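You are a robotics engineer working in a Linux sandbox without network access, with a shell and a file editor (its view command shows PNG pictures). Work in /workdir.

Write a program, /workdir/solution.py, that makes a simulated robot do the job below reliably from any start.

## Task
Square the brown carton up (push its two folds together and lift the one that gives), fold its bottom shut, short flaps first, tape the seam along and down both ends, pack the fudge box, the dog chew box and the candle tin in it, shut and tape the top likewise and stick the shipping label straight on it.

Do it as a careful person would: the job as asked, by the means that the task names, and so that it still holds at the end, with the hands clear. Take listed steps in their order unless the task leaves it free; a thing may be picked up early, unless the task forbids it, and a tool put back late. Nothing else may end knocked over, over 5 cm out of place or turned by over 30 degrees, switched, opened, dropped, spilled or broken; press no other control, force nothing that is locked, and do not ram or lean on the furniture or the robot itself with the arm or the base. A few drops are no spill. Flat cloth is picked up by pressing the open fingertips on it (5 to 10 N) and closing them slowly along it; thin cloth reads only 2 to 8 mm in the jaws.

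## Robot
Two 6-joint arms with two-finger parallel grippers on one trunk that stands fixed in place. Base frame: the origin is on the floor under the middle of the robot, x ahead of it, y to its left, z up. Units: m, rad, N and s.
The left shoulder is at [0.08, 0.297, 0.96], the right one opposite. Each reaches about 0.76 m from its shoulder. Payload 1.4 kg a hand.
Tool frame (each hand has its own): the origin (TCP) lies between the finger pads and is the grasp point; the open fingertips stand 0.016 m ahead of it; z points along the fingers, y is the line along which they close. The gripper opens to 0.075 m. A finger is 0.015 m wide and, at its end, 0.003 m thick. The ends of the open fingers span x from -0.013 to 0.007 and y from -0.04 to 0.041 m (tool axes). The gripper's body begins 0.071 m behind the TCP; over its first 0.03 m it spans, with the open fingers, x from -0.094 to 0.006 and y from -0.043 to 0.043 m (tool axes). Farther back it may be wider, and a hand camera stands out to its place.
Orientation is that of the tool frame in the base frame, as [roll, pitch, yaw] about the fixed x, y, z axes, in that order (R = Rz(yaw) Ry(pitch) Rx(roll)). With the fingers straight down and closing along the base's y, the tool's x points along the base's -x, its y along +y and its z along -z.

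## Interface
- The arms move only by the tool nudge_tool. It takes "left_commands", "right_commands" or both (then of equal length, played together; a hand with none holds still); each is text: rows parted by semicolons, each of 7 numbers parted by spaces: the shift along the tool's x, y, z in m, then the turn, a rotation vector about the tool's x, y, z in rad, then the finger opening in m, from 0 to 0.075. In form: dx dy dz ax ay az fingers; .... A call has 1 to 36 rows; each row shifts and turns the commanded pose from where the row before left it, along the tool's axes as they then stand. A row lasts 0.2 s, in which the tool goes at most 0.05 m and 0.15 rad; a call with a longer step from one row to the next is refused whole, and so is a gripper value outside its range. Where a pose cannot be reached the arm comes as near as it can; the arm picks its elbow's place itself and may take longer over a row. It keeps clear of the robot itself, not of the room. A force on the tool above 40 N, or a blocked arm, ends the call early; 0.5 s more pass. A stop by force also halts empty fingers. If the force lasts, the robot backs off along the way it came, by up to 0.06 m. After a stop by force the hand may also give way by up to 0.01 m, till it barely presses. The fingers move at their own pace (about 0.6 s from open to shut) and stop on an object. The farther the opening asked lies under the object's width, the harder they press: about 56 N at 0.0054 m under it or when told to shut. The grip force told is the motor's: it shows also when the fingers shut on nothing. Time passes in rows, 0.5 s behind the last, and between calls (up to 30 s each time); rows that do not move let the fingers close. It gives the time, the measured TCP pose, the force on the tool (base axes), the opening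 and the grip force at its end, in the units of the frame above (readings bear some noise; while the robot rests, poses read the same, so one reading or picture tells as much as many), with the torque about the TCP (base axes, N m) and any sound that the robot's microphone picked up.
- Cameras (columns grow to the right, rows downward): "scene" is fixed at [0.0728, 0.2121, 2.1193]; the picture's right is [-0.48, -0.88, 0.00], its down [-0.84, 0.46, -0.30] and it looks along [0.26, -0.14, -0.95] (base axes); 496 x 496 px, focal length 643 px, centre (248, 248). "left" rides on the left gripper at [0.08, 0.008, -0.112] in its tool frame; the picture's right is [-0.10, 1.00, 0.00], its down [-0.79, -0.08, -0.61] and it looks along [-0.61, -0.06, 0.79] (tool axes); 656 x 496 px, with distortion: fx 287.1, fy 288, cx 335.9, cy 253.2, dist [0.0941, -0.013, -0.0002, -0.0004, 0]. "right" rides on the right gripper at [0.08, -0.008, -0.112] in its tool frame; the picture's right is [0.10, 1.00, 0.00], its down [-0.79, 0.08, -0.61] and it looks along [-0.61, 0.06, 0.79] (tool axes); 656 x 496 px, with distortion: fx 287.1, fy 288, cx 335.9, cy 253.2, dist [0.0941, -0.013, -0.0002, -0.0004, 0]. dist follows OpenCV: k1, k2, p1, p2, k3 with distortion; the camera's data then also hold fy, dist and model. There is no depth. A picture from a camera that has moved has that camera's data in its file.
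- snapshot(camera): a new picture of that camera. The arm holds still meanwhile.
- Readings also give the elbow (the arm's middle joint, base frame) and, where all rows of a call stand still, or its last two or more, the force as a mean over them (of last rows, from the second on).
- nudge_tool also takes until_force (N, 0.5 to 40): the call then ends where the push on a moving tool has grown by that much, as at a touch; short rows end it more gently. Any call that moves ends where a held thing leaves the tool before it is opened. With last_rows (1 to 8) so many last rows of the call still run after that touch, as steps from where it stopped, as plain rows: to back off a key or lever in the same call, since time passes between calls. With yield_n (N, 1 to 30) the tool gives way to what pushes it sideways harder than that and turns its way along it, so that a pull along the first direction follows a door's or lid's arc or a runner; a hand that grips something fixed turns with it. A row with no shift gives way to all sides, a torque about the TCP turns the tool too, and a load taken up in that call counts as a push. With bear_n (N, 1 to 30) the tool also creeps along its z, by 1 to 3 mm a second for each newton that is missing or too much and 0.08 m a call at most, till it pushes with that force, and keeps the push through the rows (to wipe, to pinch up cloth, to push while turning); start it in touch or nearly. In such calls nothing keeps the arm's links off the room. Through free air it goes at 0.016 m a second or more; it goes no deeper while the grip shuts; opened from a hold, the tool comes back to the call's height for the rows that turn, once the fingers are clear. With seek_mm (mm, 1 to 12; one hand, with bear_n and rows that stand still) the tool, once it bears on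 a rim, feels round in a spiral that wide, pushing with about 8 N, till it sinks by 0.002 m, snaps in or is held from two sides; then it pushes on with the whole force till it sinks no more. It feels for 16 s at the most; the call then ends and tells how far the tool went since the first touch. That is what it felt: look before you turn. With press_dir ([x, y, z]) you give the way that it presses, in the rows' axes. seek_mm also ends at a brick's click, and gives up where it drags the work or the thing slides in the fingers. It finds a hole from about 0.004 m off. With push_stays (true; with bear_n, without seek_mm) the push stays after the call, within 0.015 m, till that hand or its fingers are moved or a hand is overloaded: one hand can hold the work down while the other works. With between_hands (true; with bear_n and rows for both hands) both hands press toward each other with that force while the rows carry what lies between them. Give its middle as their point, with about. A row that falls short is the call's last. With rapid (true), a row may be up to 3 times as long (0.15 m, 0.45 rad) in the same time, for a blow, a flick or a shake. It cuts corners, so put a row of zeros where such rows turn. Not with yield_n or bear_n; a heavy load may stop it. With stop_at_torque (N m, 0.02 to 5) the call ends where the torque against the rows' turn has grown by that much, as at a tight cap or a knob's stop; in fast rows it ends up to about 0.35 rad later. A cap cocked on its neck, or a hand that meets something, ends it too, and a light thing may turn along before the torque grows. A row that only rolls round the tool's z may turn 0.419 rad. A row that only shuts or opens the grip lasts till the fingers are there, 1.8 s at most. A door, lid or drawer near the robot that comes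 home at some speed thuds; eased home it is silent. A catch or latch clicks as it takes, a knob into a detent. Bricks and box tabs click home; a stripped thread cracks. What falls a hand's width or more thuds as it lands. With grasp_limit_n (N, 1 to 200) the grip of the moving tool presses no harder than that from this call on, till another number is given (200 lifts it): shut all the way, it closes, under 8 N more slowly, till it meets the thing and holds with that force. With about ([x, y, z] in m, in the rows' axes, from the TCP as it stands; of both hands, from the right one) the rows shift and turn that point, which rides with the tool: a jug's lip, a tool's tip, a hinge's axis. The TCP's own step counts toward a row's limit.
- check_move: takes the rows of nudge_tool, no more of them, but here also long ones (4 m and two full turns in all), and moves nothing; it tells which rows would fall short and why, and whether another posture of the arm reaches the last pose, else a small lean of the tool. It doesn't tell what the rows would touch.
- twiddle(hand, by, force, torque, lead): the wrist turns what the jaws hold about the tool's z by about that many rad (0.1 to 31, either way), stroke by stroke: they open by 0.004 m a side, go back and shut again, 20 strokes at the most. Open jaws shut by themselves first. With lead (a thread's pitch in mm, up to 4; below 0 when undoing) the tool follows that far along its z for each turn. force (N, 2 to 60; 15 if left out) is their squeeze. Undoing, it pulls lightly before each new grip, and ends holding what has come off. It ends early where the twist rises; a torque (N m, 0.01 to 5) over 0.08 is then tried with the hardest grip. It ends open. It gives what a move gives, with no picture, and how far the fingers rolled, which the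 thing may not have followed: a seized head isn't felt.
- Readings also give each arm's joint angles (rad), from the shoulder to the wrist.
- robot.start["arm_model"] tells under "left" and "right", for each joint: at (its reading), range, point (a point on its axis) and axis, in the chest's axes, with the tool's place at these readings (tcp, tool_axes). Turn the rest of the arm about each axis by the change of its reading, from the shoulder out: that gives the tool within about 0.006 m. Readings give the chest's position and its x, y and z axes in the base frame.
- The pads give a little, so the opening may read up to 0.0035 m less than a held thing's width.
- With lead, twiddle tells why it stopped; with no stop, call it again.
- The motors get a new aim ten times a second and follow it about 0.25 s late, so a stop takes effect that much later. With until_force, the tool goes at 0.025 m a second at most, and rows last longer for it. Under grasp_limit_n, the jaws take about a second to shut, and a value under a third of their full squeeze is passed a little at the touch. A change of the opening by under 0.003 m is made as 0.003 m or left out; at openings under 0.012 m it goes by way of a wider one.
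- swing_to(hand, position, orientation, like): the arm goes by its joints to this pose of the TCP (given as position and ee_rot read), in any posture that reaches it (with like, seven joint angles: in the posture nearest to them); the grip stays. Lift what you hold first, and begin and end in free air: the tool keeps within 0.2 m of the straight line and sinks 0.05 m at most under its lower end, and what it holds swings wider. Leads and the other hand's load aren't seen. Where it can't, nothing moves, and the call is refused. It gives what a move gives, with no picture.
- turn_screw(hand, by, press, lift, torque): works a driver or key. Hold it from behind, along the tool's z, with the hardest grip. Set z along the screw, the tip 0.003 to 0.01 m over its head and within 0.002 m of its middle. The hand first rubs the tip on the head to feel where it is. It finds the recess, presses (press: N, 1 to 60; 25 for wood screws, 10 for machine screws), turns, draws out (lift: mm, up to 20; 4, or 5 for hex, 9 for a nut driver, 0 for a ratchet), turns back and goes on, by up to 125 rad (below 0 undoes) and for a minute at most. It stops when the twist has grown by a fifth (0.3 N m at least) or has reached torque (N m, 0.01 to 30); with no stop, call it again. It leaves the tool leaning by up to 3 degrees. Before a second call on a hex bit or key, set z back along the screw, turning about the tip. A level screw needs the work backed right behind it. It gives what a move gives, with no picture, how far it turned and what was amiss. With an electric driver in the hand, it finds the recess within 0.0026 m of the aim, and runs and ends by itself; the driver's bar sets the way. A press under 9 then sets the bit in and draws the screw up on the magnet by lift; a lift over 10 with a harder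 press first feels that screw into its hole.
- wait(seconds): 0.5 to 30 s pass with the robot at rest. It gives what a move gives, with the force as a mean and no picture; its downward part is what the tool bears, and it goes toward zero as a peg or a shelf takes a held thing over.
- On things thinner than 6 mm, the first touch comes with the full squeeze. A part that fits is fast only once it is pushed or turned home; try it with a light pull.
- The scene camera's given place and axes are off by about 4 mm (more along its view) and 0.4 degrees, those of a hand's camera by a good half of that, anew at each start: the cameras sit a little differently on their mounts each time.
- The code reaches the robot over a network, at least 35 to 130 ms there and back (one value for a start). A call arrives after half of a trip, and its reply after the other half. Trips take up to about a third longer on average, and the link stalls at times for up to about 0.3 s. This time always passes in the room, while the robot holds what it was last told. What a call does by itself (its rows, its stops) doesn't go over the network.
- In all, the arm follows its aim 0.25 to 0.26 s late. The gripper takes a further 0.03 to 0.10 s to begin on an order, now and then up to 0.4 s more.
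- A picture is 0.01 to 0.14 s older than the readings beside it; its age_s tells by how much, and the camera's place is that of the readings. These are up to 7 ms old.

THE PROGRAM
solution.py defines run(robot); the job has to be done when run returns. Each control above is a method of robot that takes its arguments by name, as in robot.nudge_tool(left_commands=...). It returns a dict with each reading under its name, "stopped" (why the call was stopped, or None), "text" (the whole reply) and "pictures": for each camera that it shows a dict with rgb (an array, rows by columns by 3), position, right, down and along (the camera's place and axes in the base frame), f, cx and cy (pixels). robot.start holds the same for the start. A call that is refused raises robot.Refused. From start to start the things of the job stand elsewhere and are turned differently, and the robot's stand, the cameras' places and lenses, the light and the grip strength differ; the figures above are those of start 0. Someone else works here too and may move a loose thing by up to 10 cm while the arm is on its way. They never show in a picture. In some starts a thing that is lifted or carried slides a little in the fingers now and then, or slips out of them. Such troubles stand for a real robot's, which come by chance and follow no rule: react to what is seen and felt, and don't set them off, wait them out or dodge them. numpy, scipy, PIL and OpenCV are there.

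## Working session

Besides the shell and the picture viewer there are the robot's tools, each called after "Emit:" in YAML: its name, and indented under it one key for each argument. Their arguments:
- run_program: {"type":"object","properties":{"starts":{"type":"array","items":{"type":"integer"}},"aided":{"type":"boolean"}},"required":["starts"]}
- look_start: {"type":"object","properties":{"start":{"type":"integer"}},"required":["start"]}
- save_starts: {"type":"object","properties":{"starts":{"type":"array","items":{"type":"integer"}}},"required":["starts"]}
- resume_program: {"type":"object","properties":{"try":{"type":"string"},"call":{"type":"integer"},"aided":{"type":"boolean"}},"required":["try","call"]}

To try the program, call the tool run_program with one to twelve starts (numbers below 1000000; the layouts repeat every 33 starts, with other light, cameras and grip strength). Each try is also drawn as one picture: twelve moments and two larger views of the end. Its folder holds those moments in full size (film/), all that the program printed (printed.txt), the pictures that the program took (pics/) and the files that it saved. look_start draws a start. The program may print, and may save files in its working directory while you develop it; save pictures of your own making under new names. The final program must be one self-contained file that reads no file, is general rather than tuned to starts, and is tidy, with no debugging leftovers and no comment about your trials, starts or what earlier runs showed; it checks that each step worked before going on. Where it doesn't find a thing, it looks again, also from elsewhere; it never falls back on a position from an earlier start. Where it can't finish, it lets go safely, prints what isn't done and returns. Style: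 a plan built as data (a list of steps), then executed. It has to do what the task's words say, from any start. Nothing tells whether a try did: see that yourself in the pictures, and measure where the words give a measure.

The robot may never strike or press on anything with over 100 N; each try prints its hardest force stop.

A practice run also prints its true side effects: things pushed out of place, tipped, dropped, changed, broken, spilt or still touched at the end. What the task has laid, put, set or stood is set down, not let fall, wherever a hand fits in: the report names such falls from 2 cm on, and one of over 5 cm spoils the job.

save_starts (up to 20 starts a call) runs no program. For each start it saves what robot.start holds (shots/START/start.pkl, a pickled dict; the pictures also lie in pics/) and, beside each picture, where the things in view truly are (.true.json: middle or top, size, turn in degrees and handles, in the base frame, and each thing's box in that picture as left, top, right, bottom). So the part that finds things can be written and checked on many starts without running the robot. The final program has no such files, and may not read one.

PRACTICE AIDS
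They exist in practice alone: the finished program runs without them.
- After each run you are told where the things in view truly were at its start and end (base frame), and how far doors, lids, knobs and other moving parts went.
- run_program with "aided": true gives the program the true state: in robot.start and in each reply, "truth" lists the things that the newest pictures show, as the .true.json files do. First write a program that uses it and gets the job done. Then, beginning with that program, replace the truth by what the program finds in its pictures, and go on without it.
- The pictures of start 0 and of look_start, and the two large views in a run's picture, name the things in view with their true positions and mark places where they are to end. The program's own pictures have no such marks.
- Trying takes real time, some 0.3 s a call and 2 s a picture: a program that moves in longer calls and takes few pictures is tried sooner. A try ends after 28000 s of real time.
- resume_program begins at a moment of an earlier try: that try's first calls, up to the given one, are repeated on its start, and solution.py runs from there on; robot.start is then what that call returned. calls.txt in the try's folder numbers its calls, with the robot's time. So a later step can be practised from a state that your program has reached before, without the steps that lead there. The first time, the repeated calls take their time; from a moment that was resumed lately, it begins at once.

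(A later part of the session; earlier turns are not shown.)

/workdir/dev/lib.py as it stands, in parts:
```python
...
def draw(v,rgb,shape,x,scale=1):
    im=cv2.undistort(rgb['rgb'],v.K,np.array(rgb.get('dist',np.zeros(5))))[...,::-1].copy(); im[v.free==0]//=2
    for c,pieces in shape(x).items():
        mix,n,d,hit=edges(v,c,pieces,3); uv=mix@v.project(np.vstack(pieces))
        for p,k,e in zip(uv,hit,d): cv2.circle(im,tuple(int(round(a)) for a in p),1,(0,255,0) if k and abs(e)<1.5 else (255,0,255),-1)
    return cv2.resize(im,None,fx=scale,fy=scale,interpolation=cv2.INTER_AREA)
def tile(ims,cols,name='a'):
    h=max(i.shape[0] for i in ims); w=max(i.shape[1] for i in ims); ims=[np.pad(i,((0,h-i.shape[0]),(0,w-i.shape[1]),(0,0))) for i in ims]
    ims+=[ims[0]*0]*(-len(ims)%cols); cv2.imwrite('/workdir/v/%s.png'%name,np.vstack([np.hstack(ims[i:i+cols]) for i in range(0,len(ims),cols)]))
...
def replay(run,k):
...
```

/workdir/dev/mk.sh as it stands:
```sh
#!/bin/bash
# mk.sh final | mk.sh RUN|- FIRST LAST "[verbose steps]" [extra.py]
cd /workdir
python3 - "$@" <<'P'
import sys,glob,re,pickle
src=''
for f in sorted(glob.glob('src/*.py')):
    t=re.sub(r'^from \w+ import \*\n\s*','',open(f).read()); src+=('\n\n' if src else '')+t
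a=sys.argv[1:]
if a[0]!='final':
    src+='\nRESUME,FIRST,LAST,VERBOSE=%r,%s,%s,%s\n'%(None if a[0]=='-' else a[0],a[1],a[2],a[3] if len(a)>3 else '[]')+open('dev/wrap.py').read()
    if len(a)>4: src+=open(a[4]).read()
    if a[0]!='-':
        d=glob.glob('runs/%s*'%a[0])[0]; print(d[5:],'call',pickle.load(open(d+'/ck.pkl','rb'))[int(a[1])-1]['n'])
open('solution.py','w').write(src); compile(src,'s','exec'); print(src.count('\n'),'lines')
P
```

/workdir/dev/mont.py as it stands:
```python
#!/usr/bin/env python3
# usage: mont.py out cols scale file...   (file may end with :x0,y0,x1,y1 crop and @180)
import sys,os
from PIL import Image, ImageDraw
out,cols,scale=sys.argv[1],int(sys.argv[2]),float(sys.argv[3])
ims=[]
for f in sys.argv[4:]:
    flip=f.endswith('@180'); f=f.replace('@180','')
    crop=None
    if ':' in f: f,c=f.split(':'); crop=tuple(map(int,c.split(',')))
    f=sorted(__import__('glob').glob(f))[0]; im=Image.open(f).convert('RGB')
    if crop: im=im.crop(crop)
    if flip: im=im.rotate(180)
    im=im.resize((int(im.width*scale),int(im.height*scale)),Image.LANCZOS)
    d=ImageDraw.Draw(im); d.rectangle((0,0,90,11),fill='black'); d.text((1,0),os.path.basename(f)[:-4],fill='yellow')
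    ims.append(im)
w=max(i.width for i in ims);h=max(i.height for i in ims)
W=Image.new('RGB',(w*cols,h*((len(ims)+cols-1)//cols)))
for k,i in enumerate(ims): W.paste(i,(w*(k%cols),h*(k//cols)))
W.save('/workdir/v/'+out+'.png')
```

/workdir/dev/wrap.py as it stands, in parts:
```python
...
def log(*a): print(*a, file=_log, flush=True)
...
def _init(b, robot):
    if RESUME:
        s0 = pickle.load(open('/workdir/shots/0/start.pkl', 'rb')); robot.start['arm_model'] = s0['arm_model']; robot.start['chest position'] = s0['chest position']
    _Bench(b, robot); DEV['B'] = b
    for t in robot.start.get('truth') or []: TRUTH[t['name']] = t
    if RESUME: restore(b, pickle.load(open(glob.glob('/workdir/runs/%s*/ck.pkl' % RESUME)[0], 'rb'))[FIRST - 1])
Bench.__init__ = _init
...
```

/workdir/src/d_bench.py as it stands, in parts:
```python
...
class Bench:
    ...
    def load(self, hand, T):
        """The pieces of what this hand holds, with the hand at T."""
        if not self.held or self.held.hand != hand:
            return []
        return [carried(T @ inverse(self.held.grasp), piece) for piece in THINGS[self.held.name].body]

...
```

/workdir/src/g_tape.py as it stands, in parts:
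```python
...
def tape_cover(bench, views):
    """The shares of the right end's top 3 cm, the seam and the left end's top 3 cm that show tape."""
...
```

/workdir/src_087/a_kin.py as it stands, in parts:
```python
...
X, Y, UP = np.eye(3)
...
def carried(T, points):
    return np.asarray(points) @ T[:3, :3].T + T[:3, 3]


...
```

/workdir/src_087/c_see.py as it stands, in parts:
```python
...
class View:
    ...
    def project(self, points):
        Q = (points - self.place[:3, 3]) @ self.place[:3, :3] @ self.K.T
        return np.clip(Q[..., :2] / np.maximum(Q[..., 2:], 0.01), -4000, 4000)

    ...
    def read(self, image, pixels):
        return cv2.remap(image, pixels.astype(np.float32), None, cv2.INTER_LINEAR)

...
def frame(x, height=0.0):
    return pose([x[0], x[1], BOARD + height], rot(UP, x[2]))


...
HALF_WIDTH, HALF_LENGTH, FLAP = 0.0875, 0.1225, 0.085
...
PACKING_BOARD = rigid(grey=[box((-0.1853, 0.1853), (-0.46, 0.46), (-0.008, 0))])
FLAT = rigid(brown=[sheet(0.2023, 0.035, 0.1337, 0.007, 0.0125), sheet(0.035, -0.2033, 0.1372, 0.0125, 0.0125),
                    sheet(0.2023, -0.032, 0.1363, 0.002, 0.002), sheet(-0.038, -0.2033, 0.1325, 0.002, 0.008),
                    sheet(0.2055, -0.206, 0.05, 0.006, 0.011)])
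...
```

```bash
cd /workdir; cat > dev/seg.sh <<'E'
#!/bin/bash
# seg.sh RUNDIR steps-regex [width]
awk -v p="^($2)\$" '/^==/{on=($2~p)} on' /workdir/runs/$1/log.txt | grep -v "^ *[0-9]* travel *|" | grep -v "heard.*rip" | cut -c1-${3:-170}
E
dev/seg.sh 089_start3 "1|14" 220; dev/seg.sh 089_start31 "0|1" 220; cat dev/t42.py dev/lib.py
```

```text
== 1 make room
  #5 dog 385,220,47 s1.00 d0.4 err 1,2,0
   34 pick |l e2,0,2 w75 z768
   35 pick Do[385,221,768 y48 t0] |l e1,0,1 w54 z767
   36 carry Do[373,299,784 y18 t0] |l e-1,-1,-3 w54 z783
   37 set_do Do[374,300,768 y18 t0] |l e0,0,3 w54 z767
   38 set_do |l e1,0,2 w73 z766
   39 set_do |l e-1,0,-2 w73 z849
  #6 dog 375,300,18 s1.00 d0.3 err 1,3,-1
  carry dog chew box 376,301,17
   40 END t74 cpu1
== 14 pack the candle tin
  #25 can 277,-348,0 s1.00 d0.3 err -1,-2,0
   223 pick Ti[301,-393,768 y-89 t0] |r e2,2,2 w75 z770
   224 pick |r e0,1,0 w0 z768
  TROUBLE the candle tin is not between the fingers
   225 let_go |l e3,1,-2 w75 z1139 |r e-2,-1,-2 w15 z840
  #26 carton 398,-67,5,89,10,-1,3,1 s0.67 d0.5 err -4,-3,0,-1,10,0,3,0
  #27 can FAIL 508,90,0 s0.00 d44721.4 err 204,485,0
  #28 can FAIL 332,-142,0 s0.00 d44721.4 err 28,253,0
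  #29 can FAIL 508,54,0 s0.00 d44721.4 err 204,449,0
  #30 can FAIL 301,-395,0 s1.00 d2.4 err -3,1,0
  #31 can 301,-398,0 s1.00 d0.6 err -3,-3,0
  #32 can 303,-399,0 s0.92 d0.3 err -1,-3,0
   249 pick |r e1,1,1 w75 z770
   250 pick Ti[302,-393,768 y-89 t0] |r e0,1,1 w54 z769
   251 pack Ti[299,-393,811 y-88 t1] |r e-3,1,-6 w54 z812
   253 pack Ti[393,-11,999 y96 t1] |r e0,-2,-4 w54 z998
   254 pack Ti[395,-8,848 y96 t1] |r e0,-2,1 w54 z847
   255 pack Ti[393,-2,775 y96 t0] |r e0,1,4 w54 z774
   256 pack |r e1,1,2 w64 z772
   257 pack |r e-2,-1,0 w64 z996
   259 END t547 cpu2
== 0 calibrate and find the things
   1 travel C[387,-117,750 y-3 t0] G[441,-544,777 y11 t0] L[541,183,823 y-89 t0] Fu[278,158,766 y84 t0] Do[410,121,768 y-179 t0] Ti[316,-434,768 y-89 t0] bb=0 fb=0 lb=0 bt=0 ft=0 lt=0 rt=0 |l e0,0,-2 w75 z1063 |r e-1,-3,
   5 survey |l e0,1,0 w75 z975
   7 survey |l e-1,2,1 w75 z902
   9 survey |l e0,1,-3 w75 z937
   11 survey |l e-1,0,0 w75 z926
   13 survey |l e2,1,-4 w75 z1050
   15 survey |l e0,1,0 w75 z992
   18 survey |r e0,-2,1 w75 z967
   20 survey |r e-1,1,2 w75 z921
   22 survey |r e0,1,-1 w75 z956
   24 survey |r e-2,0,2 w75 z918
   26 survey |r e-1,0,-4 w75 z1040
   28 survey |r e0,-1,0 w75 z968
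  calib 464,-122,87 441,-168,1 mis 2,8,4,8,7,8,6,6,12,10,14,4,2,2 sup 7,6,6,6,7,5,6,6,4,5,5,6,6,7 gauge -8,-1,0
  TROUBLE the views of the flat carton disagree
   32 let_go |l e2,-1,-3 w75 z1138 |r e0,0,-2 w75 z1141
   40 survey |l e1,1,0 w75 z976
   42 survey |l e-1,1,2 w75 z903
   44 survey |l e-1,2,-3 w75 z936
   46 survey |l e-2,0,-1 w75 z926
   48 survey |l e0,0,-4 w75 z1050
   50 survey |l e0,2,-2 w75 z990
   53 survey |r e0,-2,0 w75 z966
   55 survey |r e-2,-1,1 w75 z920
   57 survey |r e1,-1,-1 w75 z955
   59 survey |r e-2,0,1 w75 z917
   61 survey |r e1,1,-2 w75 z1041
   63 survey |r e0,1,-1 w75 z967
  calib 462,-119,87 439,-164,1 mis 1,7,7,9,7,8,7,6,18,8,14,4,28,1 sup 7,6,6,6,7,5,6,6,5,5,5,7,6,7 gauge -10,2,0
  TROUBLE the views of the flat carton disagree
   67 let_go |l e2,0,-2 w75 z1140 |r e2,0,-2 w75 z1139
   75 survey |l e1,1,-1 w75 z974
   77 survey |l e-1,1,3 w75 z904
   79 survey |l e1,0,-3 w75 z936
   81 survey |l e-3,-1,0 w75 z926
   83 survey |l e0,0,-4 w75 z1049
   85 survey |l e0,0,-2 w75 z990
   88 survey |r e-1,-1,1 w75 z967
   90 survey |r e1,0,2 w75 z921
   92 survey |r e1,1,1 w75 z956
   94 survey |r e-1,0,2 w75 z917
   96 survey |r e1,0,-3 w75 z1040
   98 survey |r e0,1,0 w75 z968
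  calib 464,-121,87 440,-167,1 mis 2,7,6,8,6,8,6,5,14,8,5,3,3,2 sup 7,6,6,7,7,5,6,5,4,5,5,7,6,7 gauge -8,0,0
  #0 fud 270,158,83 s0.82 d0.3 err 0,-1,-1
  #1 dog 401,121,1 s0.79 d0.3 err -1,0,0
  #2 can 311,-430,0 s0.66 d0.6 err 3,4,0
  #3 tap 436,-541,9 s0.60 d0.9 err 3,3,-2
  #4 shi 531,184,2 s0.69 d0.5 err -1,1,1
   101 END t174 cpu17
== 1 make room
  #5 dog 402,124,2 s0.85 d0.3 err 0,3,0
   104 pick |l e1,-1,2 w75 z768
   105 pick |l e-1,0,1 w54 z767
   106 carry Do[400,148,782 y-180 t1] |l e-3,-1,-4 w54 z782
   107 set_do Do[404,148,768 y-179 t0] |l e0,-1,3 w54 z767
   108 set_do |l e0,-1,2 w73 z766
   109 set_do |l e-3,1,-4 w73 z847
  #6 dog 396,152,1 s0.91 d0.3 err 0,3,0
  carry dog chew box 395,153,1
  #7 can 312,-438,0 s0.73 d0.5 err 4,-5,0
   113 pick |r e2,0,4 w75 z770
   114 pick Ti[315,-433,768 y-89 t0] |r e0,1,2 w54 z768
   115 carry Ti[307,-462,786 y-89 t0] |r e-1,2,0 w54 z786
   116 set_do Ti[308,-463,768 y-89 t0] |r e0,2,3 w54 z767
   117 set_do |r e0,1,3 w73 z767
   118 set_do |r e0,2,-3 w73 z848
  #8 can 304,-469,0 s0.55 d0.5 err 4,-6,0
  carry candle tin 305,-469,0
   121 drag |l e16,-19,30 w0 z762 |r e24,7,31 w0 z763
   122 drag C[414,-126,750 y-74 t0] |l e20,-13,42 w0 z761 |r e41,0,17 w0 z765
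   123 drag C[414,-125,750 y-76 t0] |l e-1,1,-8 w0 z831 |r e0,1,-3 w0 z836
  #9 carton 424,-207,14 s0.70 d0.6 err -2,1,0
   127 END t230 cpu2
from lib import *
ims=[]
for k in eval(sys.argv[2]):
    b,V,L=replay(sys.argv[1],k); FIT=[]
    import d_bench
    def rf(*a,**kw): f=refine(*a,**kw); FIT.append(f); return f
    d_bench.refine=rf
    if L['kind']=='carton':
        ok=b.fit_carton(V,*L['arg']); f=FIT[-1]; ims+=show(b,V,x=f.x,scale=float(sys.argv[3]) if len(sys.argv)>3 else .7)
    elif L['kind']=='thing':
        n=L['arg']; ok=b.spot(n,V); f=FIT[-1]; ims+=show(b,V[-3:],rigid(**{THINGS[n].colour:THINGS[n].pieces}),f.x)
    print(k,ok,f.x*np.r_[1000,1000,np.ones(len(f.x)-2)],'%.2f'%f.support)
tile(ims,3)
import sys; sys.path.insert(0,'/workdir/src')
from h_plan import *
import pickle,glob,time
np.set_printoptions(precision=1,suppress=True,linewidth=170)
S0=pickle.load(open('/workdir/shots/0/start.pkl','rb')); MODEL={h:Arm(S0,h) for h in HANDS}
def reading(r,h): return pose(r[h+'_position'],Rotation.from_euler('xyz',r[h+'_ee_rot']).as_matrix())
def joints(r,h): return MODEL[h].ik(reading(r,h),np.array(r[h+'_joint angles'])[JOINTS])[0]
def camera_of(f): return {'l':'left','r':'right','s':'scene'}[f.split('/')[-1][2]]
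def mask(v,cam,r,ARM=MODEL):
    for h in HANDS:
        q=joints(r,h); P=hand_pieces(ARM[h].fk(q),r[h+'_width'])
        v.free=v.without(P[:3] if h==cam else P+link_pieces(ARM[h],q)).free
    if cam!='scene': v.free[335:]=0
def draw(v,rgb,shape,x,scale=1):
    im=cv2.undistort(rgb['rgb'],v.K,np.array(rgb.get('dist',np.zeros(5))))[...,::-1].copy(); im[v.free==0]//=2
    for c,pieces in shape(x).items():
        mix,n,d,hit=edges(v,c,pieces,3); uv=mix@v.project(np.vstack(pieces))
        for p,k,e in zip(uv,hit,d): cv2.circle(im,tuple(int(round(a)) for a in p),1,(0,255,0) if k and abs(e)<1.5 else (255,0,255),-1)
    return cv2.resize(im,None,fx=scale,fy=scale,interpolation=cv2.INTER_AREA)
def tile(ims,cols,name='a'):
    h=max(i.shape[0] for i in ims); w=max(i.shape[1] for i in ims); ims=[np.pad(i,((0,h-i.shape[0]),(0,w-i.shape[1]),(0,0))) for i in ims]
    ims+=[ims[0]*0]*(-len(ims)%cols); cv2.imwrite('/workdir/v/%s.png'%name,np.vstack([np.hstack(ims[i:i+cols]) for i in range(0,len(ims),cols)]))
def calibrated(s):
    SG,c,b,cal,C,B,grey=pickle.load(open('/tmp/sg%d.pkl'%s,'rb')); return cal,C,B,grey
def loadview(f,cal,grey):
    d=pickle.load(open(f,'rb')); cam=camera_of(f); v=View(d['pic'],grey.get(cam))
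    v.place=cal.place(cam,v.place,None if cam=='scene' else joints(d['last'],cam)); mask(v,cam,d['last'],cal.arm); v.pic=d['pic']; v.truth={t['name']:t for t in d['truth'] or []}; v.last=d['last']; v.cam=cam
    return v
class NoRobot:
    start=S0; n=0
def replay(run,k):
    D=glob.glob('/workdir/runs/%s*'%run)[0]; L=pickle.load(open(D+'/looks.pkl','rb'))[k]; d=L['state']; b=Bench(NoRobot())
    def arms(X):
        out={h:Arm.__new__(Arm) for h in X}
        for h in X: vars(out[h]).update(X[h])
        return out
    b.rig.model,b.rig.arm=arms(d['model']),arms(d['arm']); b.calibration=Calibration(b.rig.model); b.calibration.arm=arms(d['carm']); b.calibration.mount=d['mount']
    vars(b.rig).update(d['rig']); vars(b).update(d['bench']); b.shape={'flat':FLAT,'lying':lying}.get(d['shape']) or Standing(d['shape']); V=[]
    for m in L['views']:
        pic=dict(m['pic'],rgb=cv2.imread('%s/%03d%s.png'%(D,m['n'],m['cam'][0]))[...,::-1].copy())
        v=b.develop(Shot(m['cam'],View(pic,b.grey[m['cam']]),m['joints'],m['widths'])); v.pic=pic; V.append(v)
    b.truth=d['truth']; b.G=d['G']
    return b,V,L
def show(b,V,shape=None,x=None,scale=.7,cols=3):
    return [draw(v.without(b.bodies()) if shape is None else v,v.pic,shape or b.shape,b.carton if x is None else x,scale) for v in V]
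```

```bash
cd /workdir/dev; sed -i 's#glob.glob(./workdir/runs/%s\*.%run)\[0\]#sorted(glob.glob("/workdir/runs/%s*"%run))[0]#' lib.py; grep -n "runs/" lib.py | cut -c1-150; sed -i "s#glob.glob('/workdir/runs/%s\*/ck.pkl' % RESUME)\[0\]#sorted(glob.glob('/workdir/runs/%s*/ck.pkl' % RESUME), key=len)[0]#" wrap.py; sed -i "s#d=glob.glob('runs/%s\*'%a\[0\])\[0\]#d=sorted(glob.glob('runs/%s*'%a[0]))[0]#" mk.sh; python3 t42.py 089_start31 "[39,41,43,44,45,40]"
```

```text
32:    D=sorted(glob.glob("/workdir/runs/%s*"%run))[0]; L=pickle.load(open(D+'/looks.pkl','rb'))[k]; d=L['state']; b=Bench(NoRobot())
39 False [548.3  -2.5   0. ] 0.00
41 False [548.3 -34.5   0. ] 0.00
43 False [ 558.3 -294.5    0. ] 0.00
44 False [ 564.3 -498.5    0. ] 0.00
45 False [552.3   1.5   0. ] 0.00
40 False [ 311.2 -466.5   -0. ] 1.00
```

View /workdir/v/a.png

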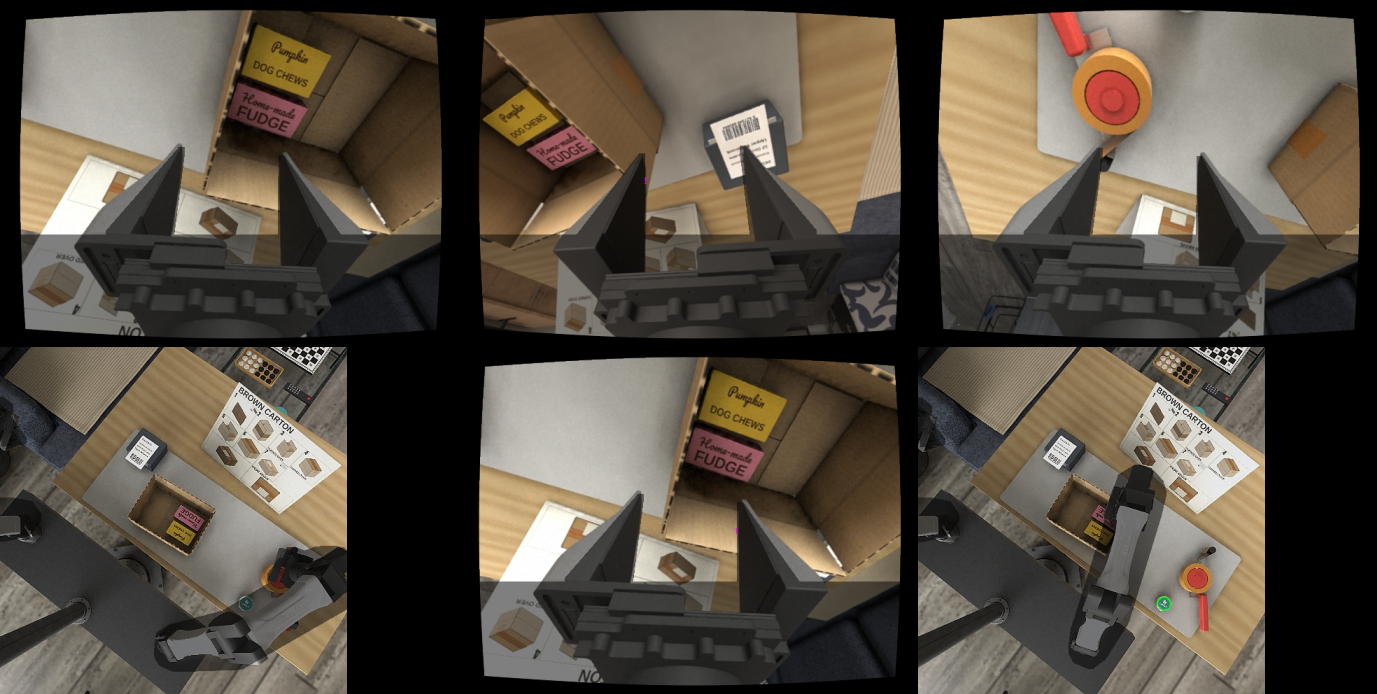

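```bash
cd /workdir/dev; cat > t50.py <<'E'
from lib import *
b,V,L=replay(sys.argv[1],0)
def shape(x): return {**FLAT(b.carton),**PACKING_BOARD(b.board)}
tile([draw(v,v.pic,shape,None,.75)[:270] for v in V[1:13]],3)
E
python3 t50.py 089_start31
```

```text
(no output)
```

View /workdir/v/a.png

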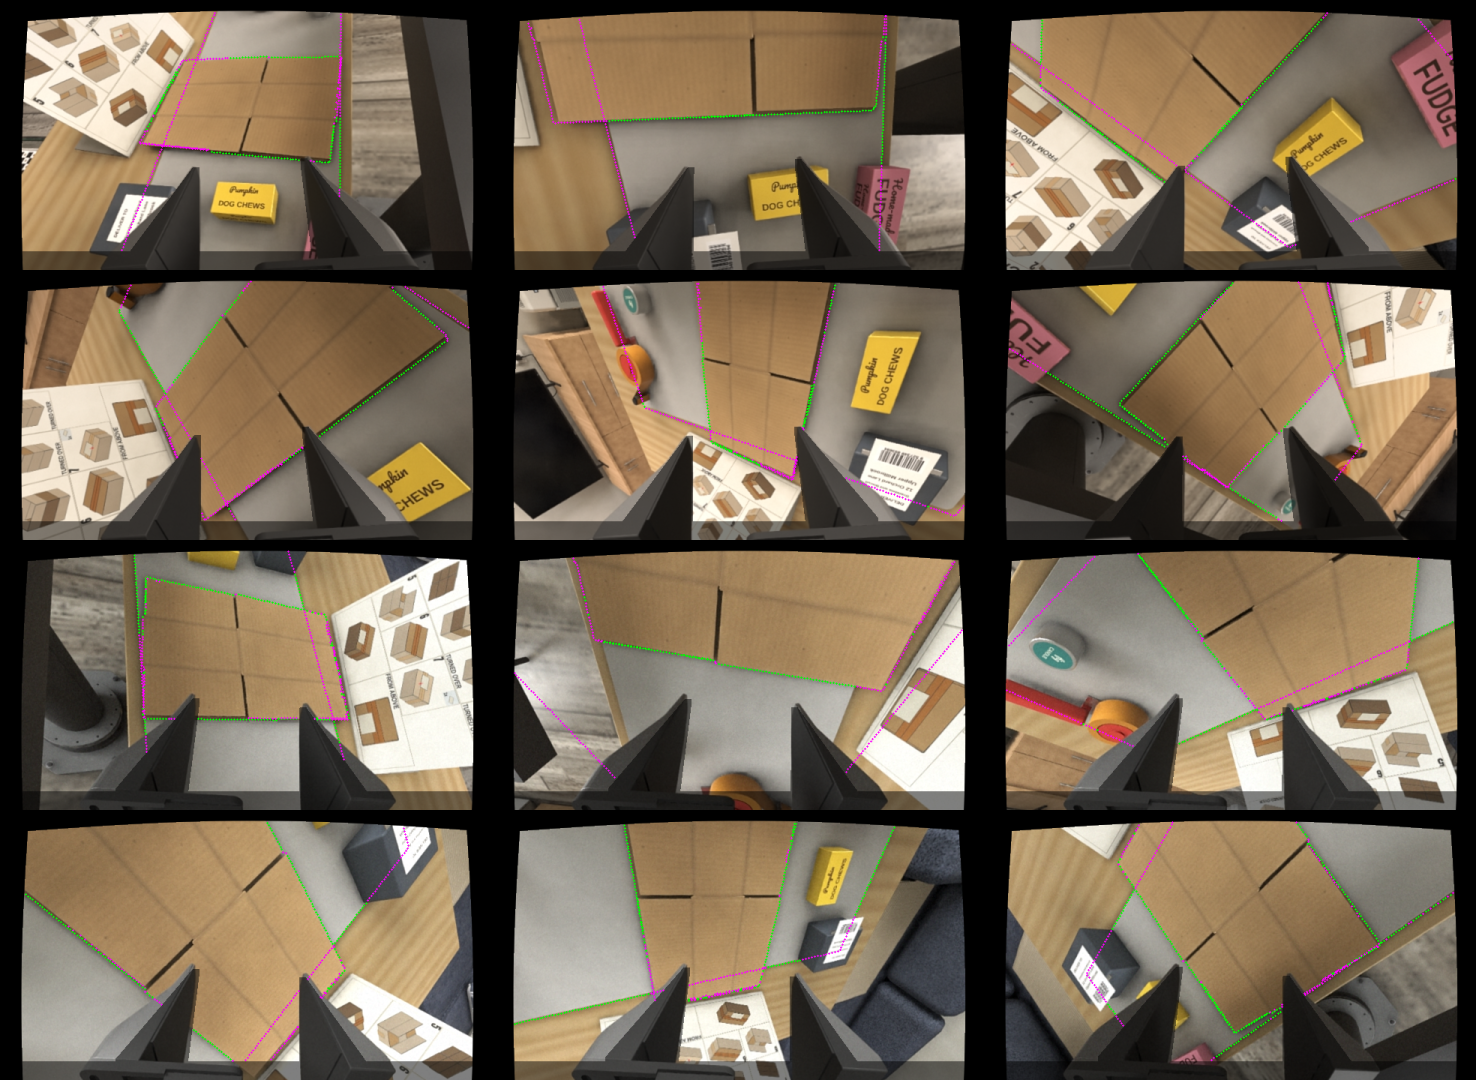

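```bash
cd /workdir; ls runs/089_start1/*.png | tail -4; ls runs/089_start3/*.png | tail -4; python3 dev/mont.py a 3 0.8 $(ls runs/089_start1/[0-9]*.png | tail -3) $(ls runs/089_start3/[0-9]*.png | tail -3); dev/seg.sh 089_start1 "19" 150 | head -60
```

```text
runs/089_start1/438l.png
runs/089_start1/439r.png
runs/089_start1/440s.png
runs/089_start1/film.png
runs/089_start3/391l.png
runs/089_start3/392r.png
runs/089_start3/393s.png
runs/089_start3/film.png
== 19 tape the top
   295 hold_s |l e1,1,6 w75 z935
   296 hold_s bt=62 ft=63 lt=89 rt=89 |l e9,-13,27 w75 z882
   297 hold_s Fu[493,-111,773 y-39 t0] Do[452,-164,775 y145 t0] bt=90 ft=90 lt=90 rt=90 |l e30,-37,60 w55 z853
   298 travel Do[452,-165,775 y145 t0] |r e-1,-1,-1 w75 z1030
  #32 carton 424,-109,54,92,91,94,90,80 s0.50 d0.3 err -2,-7,1,1,1,4,0,-11
   303 travel C[483,-38,800 y-37 t90] |r e1,0,6 w55 z834
  #33 tap 495,-395,56 s0.66 d0.3 err -2,-5,0
   305 pick |r e2,-1,4 w55 z757
   306 pick G[500,-393,777 y57 t0] |r e0,0,2 w22 z755
   307 take_g G[493,-399,899 y56 t4] |r e-9,-4,-21 w22 z882
   308 take_g G[481,-406,1062 y106 t90] |r e-4,-3,-29 w22 z1121
  take_gun 0,0,-1,2,-27,4 s0.74
   311 tape_s true(-4,-172,-41 th-20) mine(-2,-170,-37 th-20) |r e-2,-5,-24 w22 z990
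   312 tape_s true(0,-143,-43 th-19) mine(1,-138,-40 th-19) |r e26,-28,-16 w22 z989
   313 tape_s true(-1,-144,-35 th-19) mine(1,-137,-30 th-20) |r e27,-27,-21 w22 z998
   314 tape_s true(3,-143,-17 th-17) mine(5,-137,-12 th-17) |r e27,-25,-17 w22 z1019
   315 tape_s true(3,-118,12 th-18) mine(4,-114,15 th-18) |r e18,-18,-7 w22 z1046
   316 tape_s true(-5,-87,9 th-18) mine(-4,-86,13 th-17) |r e-3,-3,-23 w22 z1044
   317 tape_s true(-7,-100,11 th-2) mine(-3,-99,13 th-2) |r e-7,1,-5 w22 z1060
   318 tape_s true(-9,-57,12 th5) mine(-3,-55,13 th6) |r e-1,-3,-2 w22 z1064
   319 tape_s true(-8,-59,11 th6) mine(-2,-55,13 th6) |l e-1,-2,4 w55 z898
   320 tape_s true(-9,-57,12 th5) mine(-2,-55,13 th6) |l e31,-36,67 w0 z855
   321 tape_s true(-10,82,12 th38) mine(1,86,13 th37) |l e31,-37,67 w0 z855 |r e0,-3,2 w22 z1041
   322 tape_s true(-13,106,12 th45) mine(-1,110,12 th44) |l e31,-37,67 w0 z855 |r e1,-4,-1 w22 z1028
   323 tape_s true(-14,142,-5 th52) mine(-7,144,-3 th51) |l e31,-37,67 w0 z855 |r e-4,-5,-23 w22 z996
   324 tape_s true(-13,131,-6 th54) mine(-5,129,-5 th53) |l e33,-42,71 w0 z854 |r e-18,16,-10 w22 z990
   325 tape_s true(-11,130,-19 th54) mine(-4,130,-18 th53) |l e33,-42,71 w0 z854 |r e-18,17,-9 w22 z978
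   326 tape_s true(-11,131,-39 th53) mine(-4,129,-38 th53) |l e33,-42,71 w0 z854 |r e-18,17,-8 w22 z958
   heard 327 snap
   327 tape_s true(-7,132,-42 th38) mine(0,130,-40 th37) |l e31,-42,70 w0 z855 |r e-19,13,-18 w22 z988
   328 tape_s true(-21,172,52 th10) mine(-10,170,55 th10) |l e25,-39,66 w0 z855 |r e-6,-4,-39 w22 z1105
   329 tape_s true(-4,-193,51 th-5) mine(-3,-194,54 th-5) |l e25,-39,66 w0 z855 |r e-4,-2,-28 w22 z1100
   330 tape_s true(-7,-194,51 th-6) mine(-3,-195,54 th-5) |l e-3,-2,-3 w0 z912
   331 travel G[481,-403,1065 y141 t89] |r e-5,-1,-26 w22 z1123
   332 put_ba G[500,-396,909 y56 t2] |r e-10,-7,-16 w22 z886
   333 travel G[502,-397,809 y56 t2] |r e-10,-7,-15 w22 z787
   334 set_do G[498,-398,777 y56 t0] |r e-3,-4,5 w22 z755
   335 set_do |r e-2,-2,3 w55 z753
   336 set_do |r e-4,-1,-5 w55 z831
  #34 tap 493,-400,56 s0.66 d0.3 err -3,-4,-1
  #35 carton 428,-108,53,92,88,97,90,96 s0.74 d0.4 err 1,-5,0,0,-2,6,0,6
  tape_cover [0.62 1.   1.  ]
  TROUBLE the tape covers only [0.62 1.   1.  ] of right end, seam and left end
   343 let_go |l e-1,-1,2 w75 z1102 |r e-1,1,-4 w75 z1099
  #37 carton 428,-108,53,91,88,96,91,98 s0.70 d0.4 err 1,-5,0,0,-2,6,1,8
   352 hold_s |l e2,0,1 w75 z931
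   353 hold_s |l e1,0,3 w75 z857
   354 hold_s |l e20,-25,60 w55 z853
  #38 carton 426,-109,54,92,94,91,90,80 s0.49 d0.3 err -1,-6,1,0,4,1,0,-11
  #39 tap 493,-402,56 s0.65 d0.3 err -3,-5,-1
   362 pick |r e3,-1,5 w55 z758
   363 pick G[499,-399,777 y56 t0] |r e1,0,3 w22 z756
   364 take_g G[492,-405,899 y56 t4] |r e-7,-3,-21 w22 z882
   365 take_g C[484,-39,800 y-37 t90] G[484,-404,1062 y102 t91] |r e-3,-3,-30 w22 z1120
  take_gun -1,0,0,1,-28,4 s0.73
   368 tape_s true(-4,-174,-44 th-19) mine(-1,-171,-38 th-19) |r e-1,-4,-25 w22 z990
   369 tape_s true(2,-143,-42 th-19) mine(4,-138,-39 th-19) |r e27,-26,-15 w22 z989
   370 tape_s true(1,-142,-34 th-20) mine(4,-138,-30 th-20) |r e28,-26,-22 w22 z997
   371 tape_s true(1,-145,-18 th-16) mine(4,-138,-13 th-18) |r e28,-26,-18 w22 z1018
```

View /workdir/v/a.png

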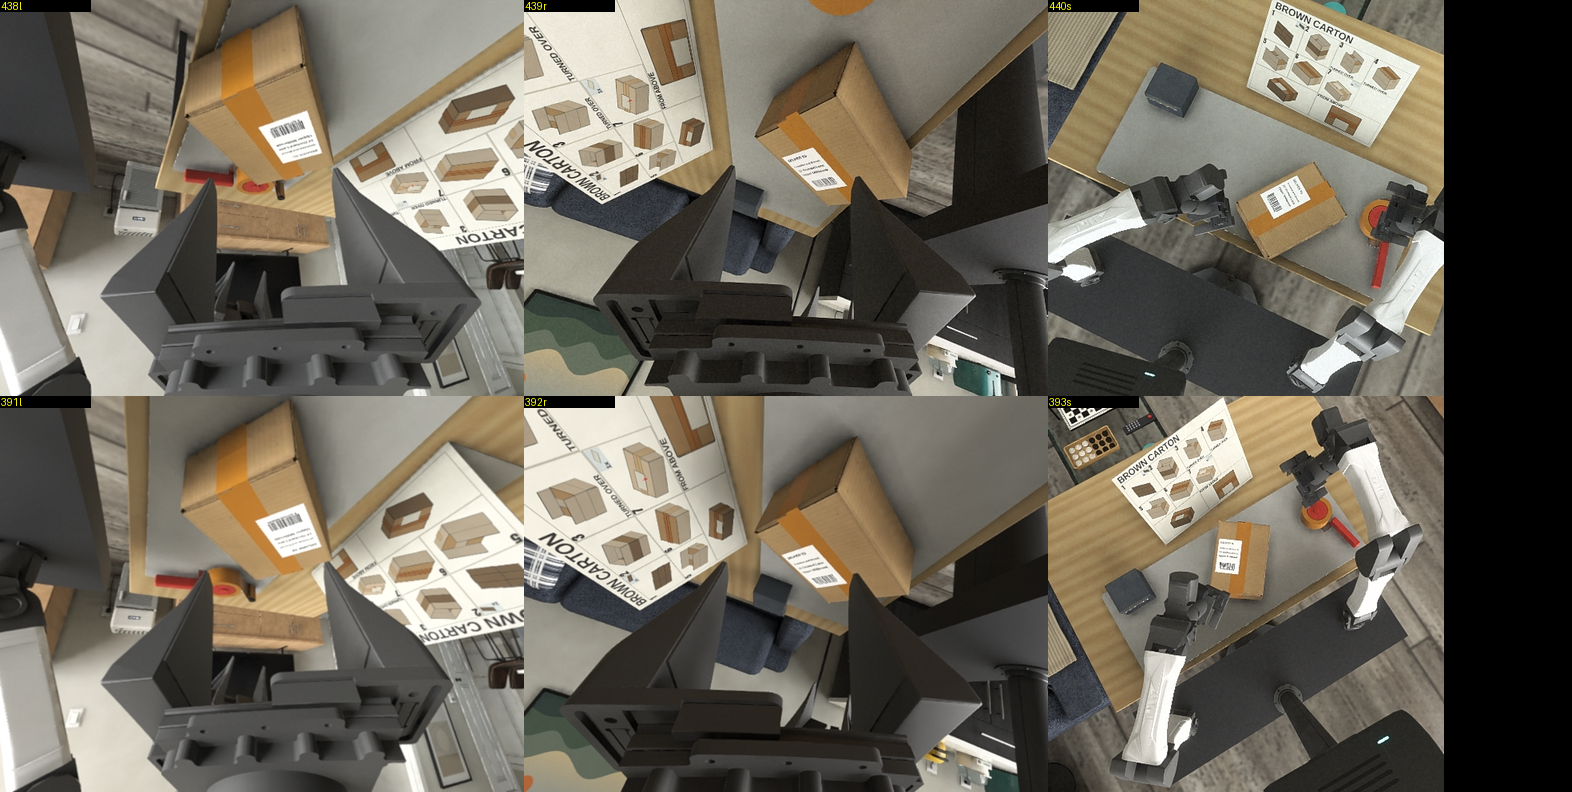

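```bash
cd /workdir; ls runs/089_start1/34*.png runs/089_start1/33*.png; python3 dev/mont.py a 3 2.4 runs/089_start1/341r.png:270,40,490,220 runs/089_start1/439r.png:270,40,490,220 runs/089_start3/392r.png:270,40,490,220 runs/089_start1/340l.png:210,0,430,180 runs/089_start1/438l.png:210,0,430,180 runs/089_start3/391l.png:210,0,430,180
```

```text
runs/089_start1/337r.png
runs/089_start1/340l.png
runs/089_start1/341r.png
runs/089_start1/342s.png
runs/089_start1/348l.png
runs/089_start1/349r.png
```

View /workdir/v/a.png

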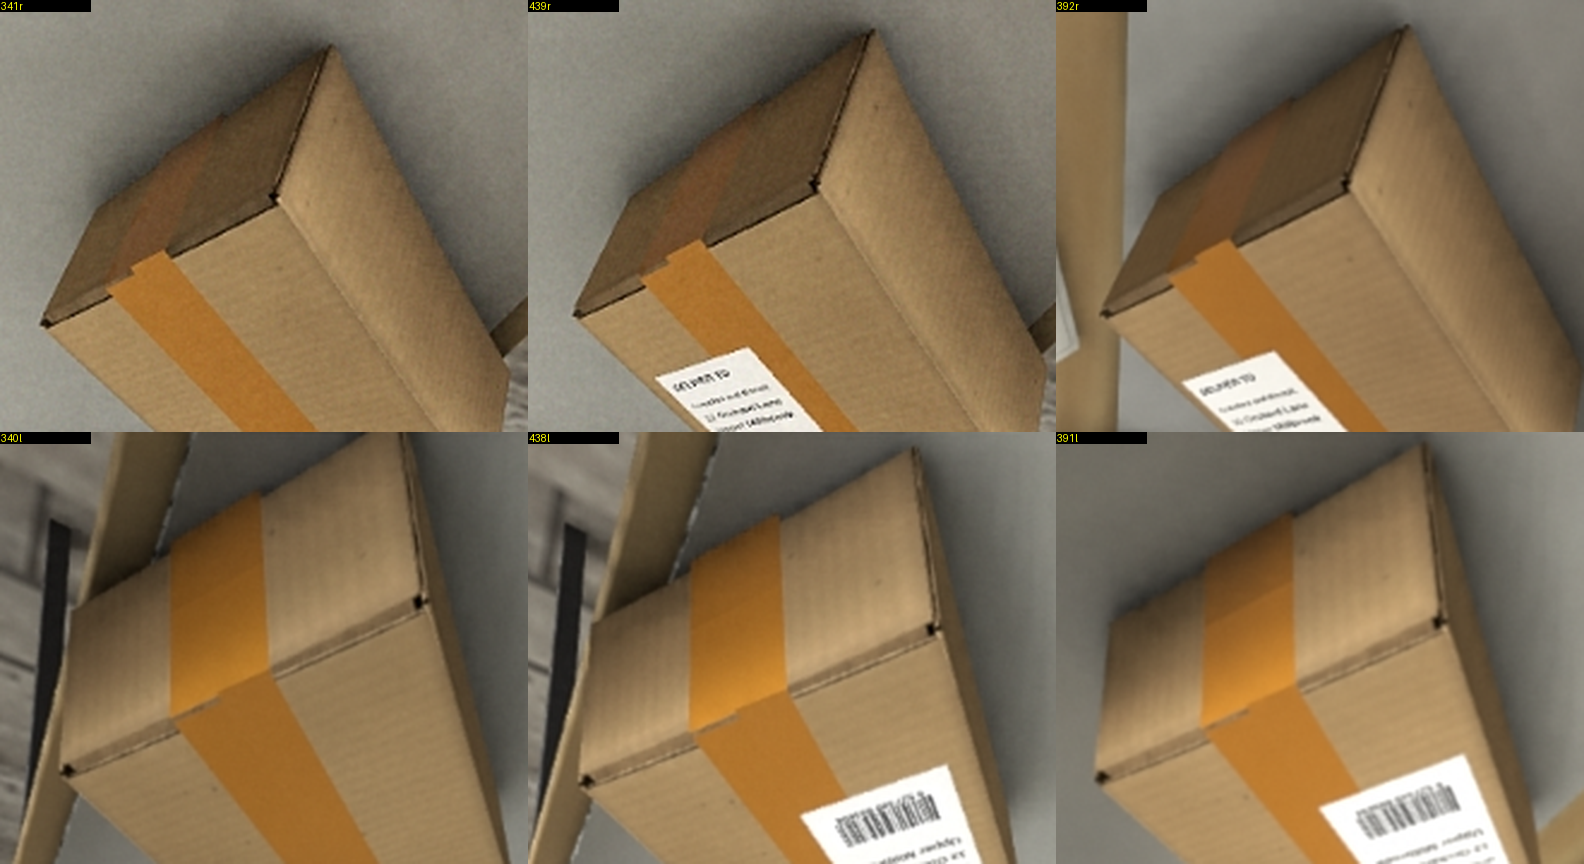

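```bash
cd /workdir; dev/seg.sh 089_start31 "9" 130 | grep -v "pick\|set_do\|travel\|put_ba\|let_go"| head -64; cd dev; cat > t51.py <<'E'
from lib import *
np.set_printoptions(precision=2)
for D in sorted(glob.glob('/workdir/runs/08[79]*')):
  run=D.split('/')[-1]
  for k,L in enumerate(pickle.load(open(D+'/looks.pkl','rb'))):
    if L['kind']!='tape': continue
    b,V,L=replay(run,k); C=frame(b.carton,b.shape.hinge+.002); down = np.outer(np.linspace(-0.03, -0.004, 8), UP); s=''
    for (points,normal),view in zip([(down - HALF_LENGTH * Y, -Y), (np.outer(np.linspace(-0.115, 0.115, 40), Y), UP), (down + HALF_LENGTH * Y, Y)],(V[1],V[2],V[0])):
        px=view.project(carried(C, points[:, None] + np.outer([-0.06, -0.012, 0.012, 0.06], X))); t=view.read(view.tint,px)
        s+=' | card %s tape %s'%(np.median(t[:,[0,3]].reshape(-1,2),0),np.median(t[:,1:3].reshape(-1,2),0))
    print(run,k,s,np.round(tape_cover(b,V),2))
E
python3 t51.py
```

```text
== 9 tape the bottom
  #17 tap 435,-551,11 s0.96 d0.4 err 2,-8,0
   206 carry G[426,-540,781 y35 t2] |r e-6,1,-13 w22 z769
  #18 tap 426,-550,35 s0.98 d0.5 err 1,-8,0
  carry tape gun 427,-547,35
   212 hold_s |l e0,-1,-4 w75 z1008
   213 hold_s C[388,-182,884 y-34 t90] bb=70 fb=64 lb=89 rb=89 |l e8,-11,24 w75 z961
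   214 hold_s C[388,-181,884 y-35 t90] bb=90 fb=90 lb=90 rb=90 ft=1 |l e24,-30,63 w55 z937
  #19 carton 431,-110,55,89,93,88,92,94 s0.44 d0.5 err 1,3,0,0,3,-2,2,4
  #20 tap 428,-549,35 s0.82 d0.2 err 4,-7,0
   224 take_g G[424,-546,899 y36 t4] |r e-7,-4,-22 w22 z881
   225 take_g G[482,-402,1062 y111 t90] |r e-2,-3,-30 w22 z1121
  take_gun 0,1,-1,3,-12,0 s0.78
   228 tape_s true(6,-166,-46 th-20) mine(-2,-170,-35 th-20) |r e3,-6,-24 w22 z1075
   229 tape_s true(8,-138,-52 th-19) mine(1,-138,-41 th-20) |r e29,-28,-22 w22 z1070
   230 tape_s true(14,-139,-37 th-18) mine(4,-137,-26 th-19) |r e30,-25,-21 w22 z1086
   231 tape_s true(13,-139,-26 th-16) mine(3,-137,-14 th-18) |r e31,-27,-24 w22 z1099
   232 tape_s true(15,-139,-13 th-14) mine(5,-137,-1 th-15) |r e32,-26,-23 w22 z1117
   233 tape_s true(11,-138,-3 th-8) mine(3,-137,8 th-9) |r e22,-18,-20 w22 z1133
   234 tape_s true(-10,-138,-20 th3) mine(-11,-137,-9 th2) |r e12,-14,-24 w22 z1123
   235 tape_s true(-16,-139,-4 th16) mine(-13,-130,6 th14) |r e33,-33,-10 w22 z1138
   236 tape_s C[342,-80,884 y-57 t90] true(17,-140,-23 th5) mine(-17,-62,-11 th4) |l e-7,-2,3 w55 z980
   237 tape_s C[337,-70,884 y-59 t90] true(22,-139,-23 th4) mine(-16,-55,-11 th3) |l e25,-32,69 w0 z937
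   238 tape_s C[287,-9,884 y-69 t90] true(2,-141,-1 th42) mine(-37,43,7 th42) |l e25,-33,69 w0 z937 |r e18,-28,-15 w22 z1106
   239 tape_s C[275,0,884 y-71 t90] true(8,-103,6 th44) mine(-17,88,15 th46) |l e25,-33,69 w0 z937 |r e12,-16,-3 w22 z1108
   240 tape_s C[259,13,884 y-77 t90] true(13,-84,12 th50) mine(-6,127,22 th53) |l e26,-33,69 w0 z937 |r e7,-9,-3 w22 z1101
   241 tape_s true(17,-113,12 th57) mine(-20,95,20 th59) |l e34,-37,72 w0 z937 |r e-3,2,-5 w22 z1084
   242 tape_s true(20,-115,8 th57) mine(-17,93,17 th59) |l e32,-37,71 w0 z937 |r e-2,1,4 w22 z1080
   243 tape_s C[260,13,884 y-77 t90] true(21,-121,7 th60) mine(-14,89,13 th61) |l e31,-37,71 w0 z937 |r e-1,2,16 w22 z1072
   244 tape_s C[271,16,884 y-77 t90] true(31,-113,5 th41) mine(-5,75,16 th46) |l e26,-35,71 w0 z937 |r e2,-6,16 w22 z1112
   heard 245 snap
   245 tape_s C[221,-8,882 y-72 t88] true(30,-15,46 th7) mine(-10,171,57 th10) |l e3,-4,8 w0 z874 |r e-5,-2,-38 w22 z1190
   246 tape_s C[311,-141,884 y-28 t90] true(-17,-293,40 th-3) mine(9,-197,52 th-4) |l e7,0,5 w0 z872 |r e4,-2,-30 w22 z1182
   247 tape_s true(-17,-293,41 th-3) mine(9,-197,53 th-5) |l e0,1,-6 w0 z925
  #21 tap 436,-547,35 s0.89 d0.2 err 4,-8,0
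  #22 carton 339,-69,63,90,88,87,89,43 s0.55 d0.5 err 2,0,0,0,2,45,2,1
  tape_cover [0.  0.1 0. ]
  TROUBLE the tape covers only [0.  0.1 0. ] of right end, seam and left end
  #24 carton 338,-68,63,90,88,86,88,42 s0.56 d0.5 err 2,1,0,0,2,44,2,0
   269 slide |l e2,1,3 w60 z876 |r e1,-2,3 w60 z876
   270 slide C[308,-145,884 y-26 t90] bb=44 |l e-5,11,-10 w60 z871 |r e7,-10,-3 w60 z872
   271 slide C[390,-183,884 y-30 t90] |l e-10,10,-11 w60 z869 |r e6,-9,-2 w60 z873
   272 slide C[390,-183,884 y-31 t90] |l e-2,0,-4 w60 z999 |r e0,1,-4 w60 z999
  #25 carton 427,-109,59,90,91,87,86,46 s0.64 d0.4 err 1,1,0,0,4,45,-1,1
   278 hold_s |l e-1,1,-3 w75 z1009
   279 hold_s C[390,-182,884 y-31 t90] bb=70 fb=65 lb=88 rb=89 bt=1 |l e6,-9,24 w75 z962
   280 hold_s C[389,-184,884 y-31 t90] bb=90 fb=90 lb=90 rb=90 bt=0 ft=2 |l e22,-27,63 w55 z938
  #26 carton 427,-108,59,89,92,86,92,90 s0.44 d0.5 err 2,3,0,-1,2,-5,2,0
  #27 tap 437,-546,36 s0.79 d0.2 err 5,-7,1
   290 take_g G[432,-542,901 y36 t4] |r e-8,-2,-19 w22 z884
   291 take_g C[390,-185,884 y-31 t90] G[483,-400,1063 y134 t90] |r e-3,-2,-29 w22 z1122
  take_gun 0,1,1,3,-7,3 s0.80
   294 tape_s true(2,-168,-40 th-19) mine(1,-169,-36 th-20) |r e4,-5,-24 w22 z1074
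   295 tape_s true(3,-138,-44 th-18) mine(2,-135,-39 th-19) |r e28,-23,-21 w22 z1072
   296 tape_s true(4,-139,-27 th-18) mine(2,-134,-22 th-19) |r e28,-22,-18 w22 z1090
   297 tape_s true(7,-139,-17 th-16) mine(5,-134,-12 th-18) |r e31,-21,-23 w22 z1101
   298 tape_s true(9,-128,8 th-15) mine(7,-125,11 th-16) |r e27,-19,-13 w22 z1127
   299 tape_s true(7,-87,12 th-16) mine(0,-89,15 th-17) |r e5,-1,-24 w22 z1129
   300 tape_s true(0,-96,12 th-1) mine(-2,-97,15 th-2) |r e-7,3,-3 w22 z1145
   301 tape_s true(1,-58,13 th7) mine(1,-57,15 th6) |r e2,-1,0 w22 z1149
   302 tape_s true(1,-58,13 th7) mine(1,-57,15 th6) |l e-1,0,-3 w55 z974
   303 tape_s true(1,-58,13 th7) mine(1,-57,15 th6) |l e26,-32,68 w0 z937
   304 tape_s C[390,-184,884 y-31 t90] true(5,80,14 th39) mine(3,85,15 th37) |l e26,-32,68 w0 z937 |r e2,-1,5 w22 z1126
   305 tape_s true(4,104,15 th46) mine(-1,110,14 th44) |l e26,-32,67 w0 z937 |r e2,-2,2 w22 z1114
087_start11 11  | card [0.21 0.31] tape [0.33 0.43] | card [0.19 0.27] tape [0.39 0.73] | card [0.17 0.27] tape [0.38 0.85] [1. 1. 1.]
089_start1 22  | card [0.2  0.31] tape [0.34 0.45] | card [0.16 0.27] tape [0.35 0.66] | card [0.15 0.22] tape [0.35 0.84] [1. 1. 1.]
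089_start1 36  | card [0.19 0.29] tape [0.3  0.35] | card [0.16 0.27] tape [0.35 0.65] | card [0.16 0.24] tape [0.37 0.85] [0.62 1.   1.  ]
089_start1 42  | card [0.19 0.29] tape [0.3  0.36] | card [0.16 0.27] tape [0.35 0.66] | card [0.16 0.24] tape [0.37 0.85] [0.88 1.   1.  ]
089_start3 20  | card [0.21 0.31] tape [0.33 0.42] | card [0.14 0.25] tape [0.33 0.64] | card [0.17 0.26] tape [0.36 0.9 ] [1. 1. 1.]
089_start3 41  | card [0.21 0.31] tape [0.33 0.45] | card [0.14 0.25] tape [0.34 0.65] | card [0.17 0.28] tape [0.38 0.84] [1. 1. 1.]
089_start31 23  | card [0.13 0.16] tape [0.38 0.6 ] | card [0.15 0.25] tape [0.18 0.27] | card [0.13 0.23] tape [0.13 0.23] [0.  0.1 0. ]
089_start31 30  | card [0.21 0.31] tape [0.35 0.52] | card [0.16 0.27] tape [0.35 0.65] | card [0.14 0.24] tape [0.33 0.84] [1. 1. 1.]
```

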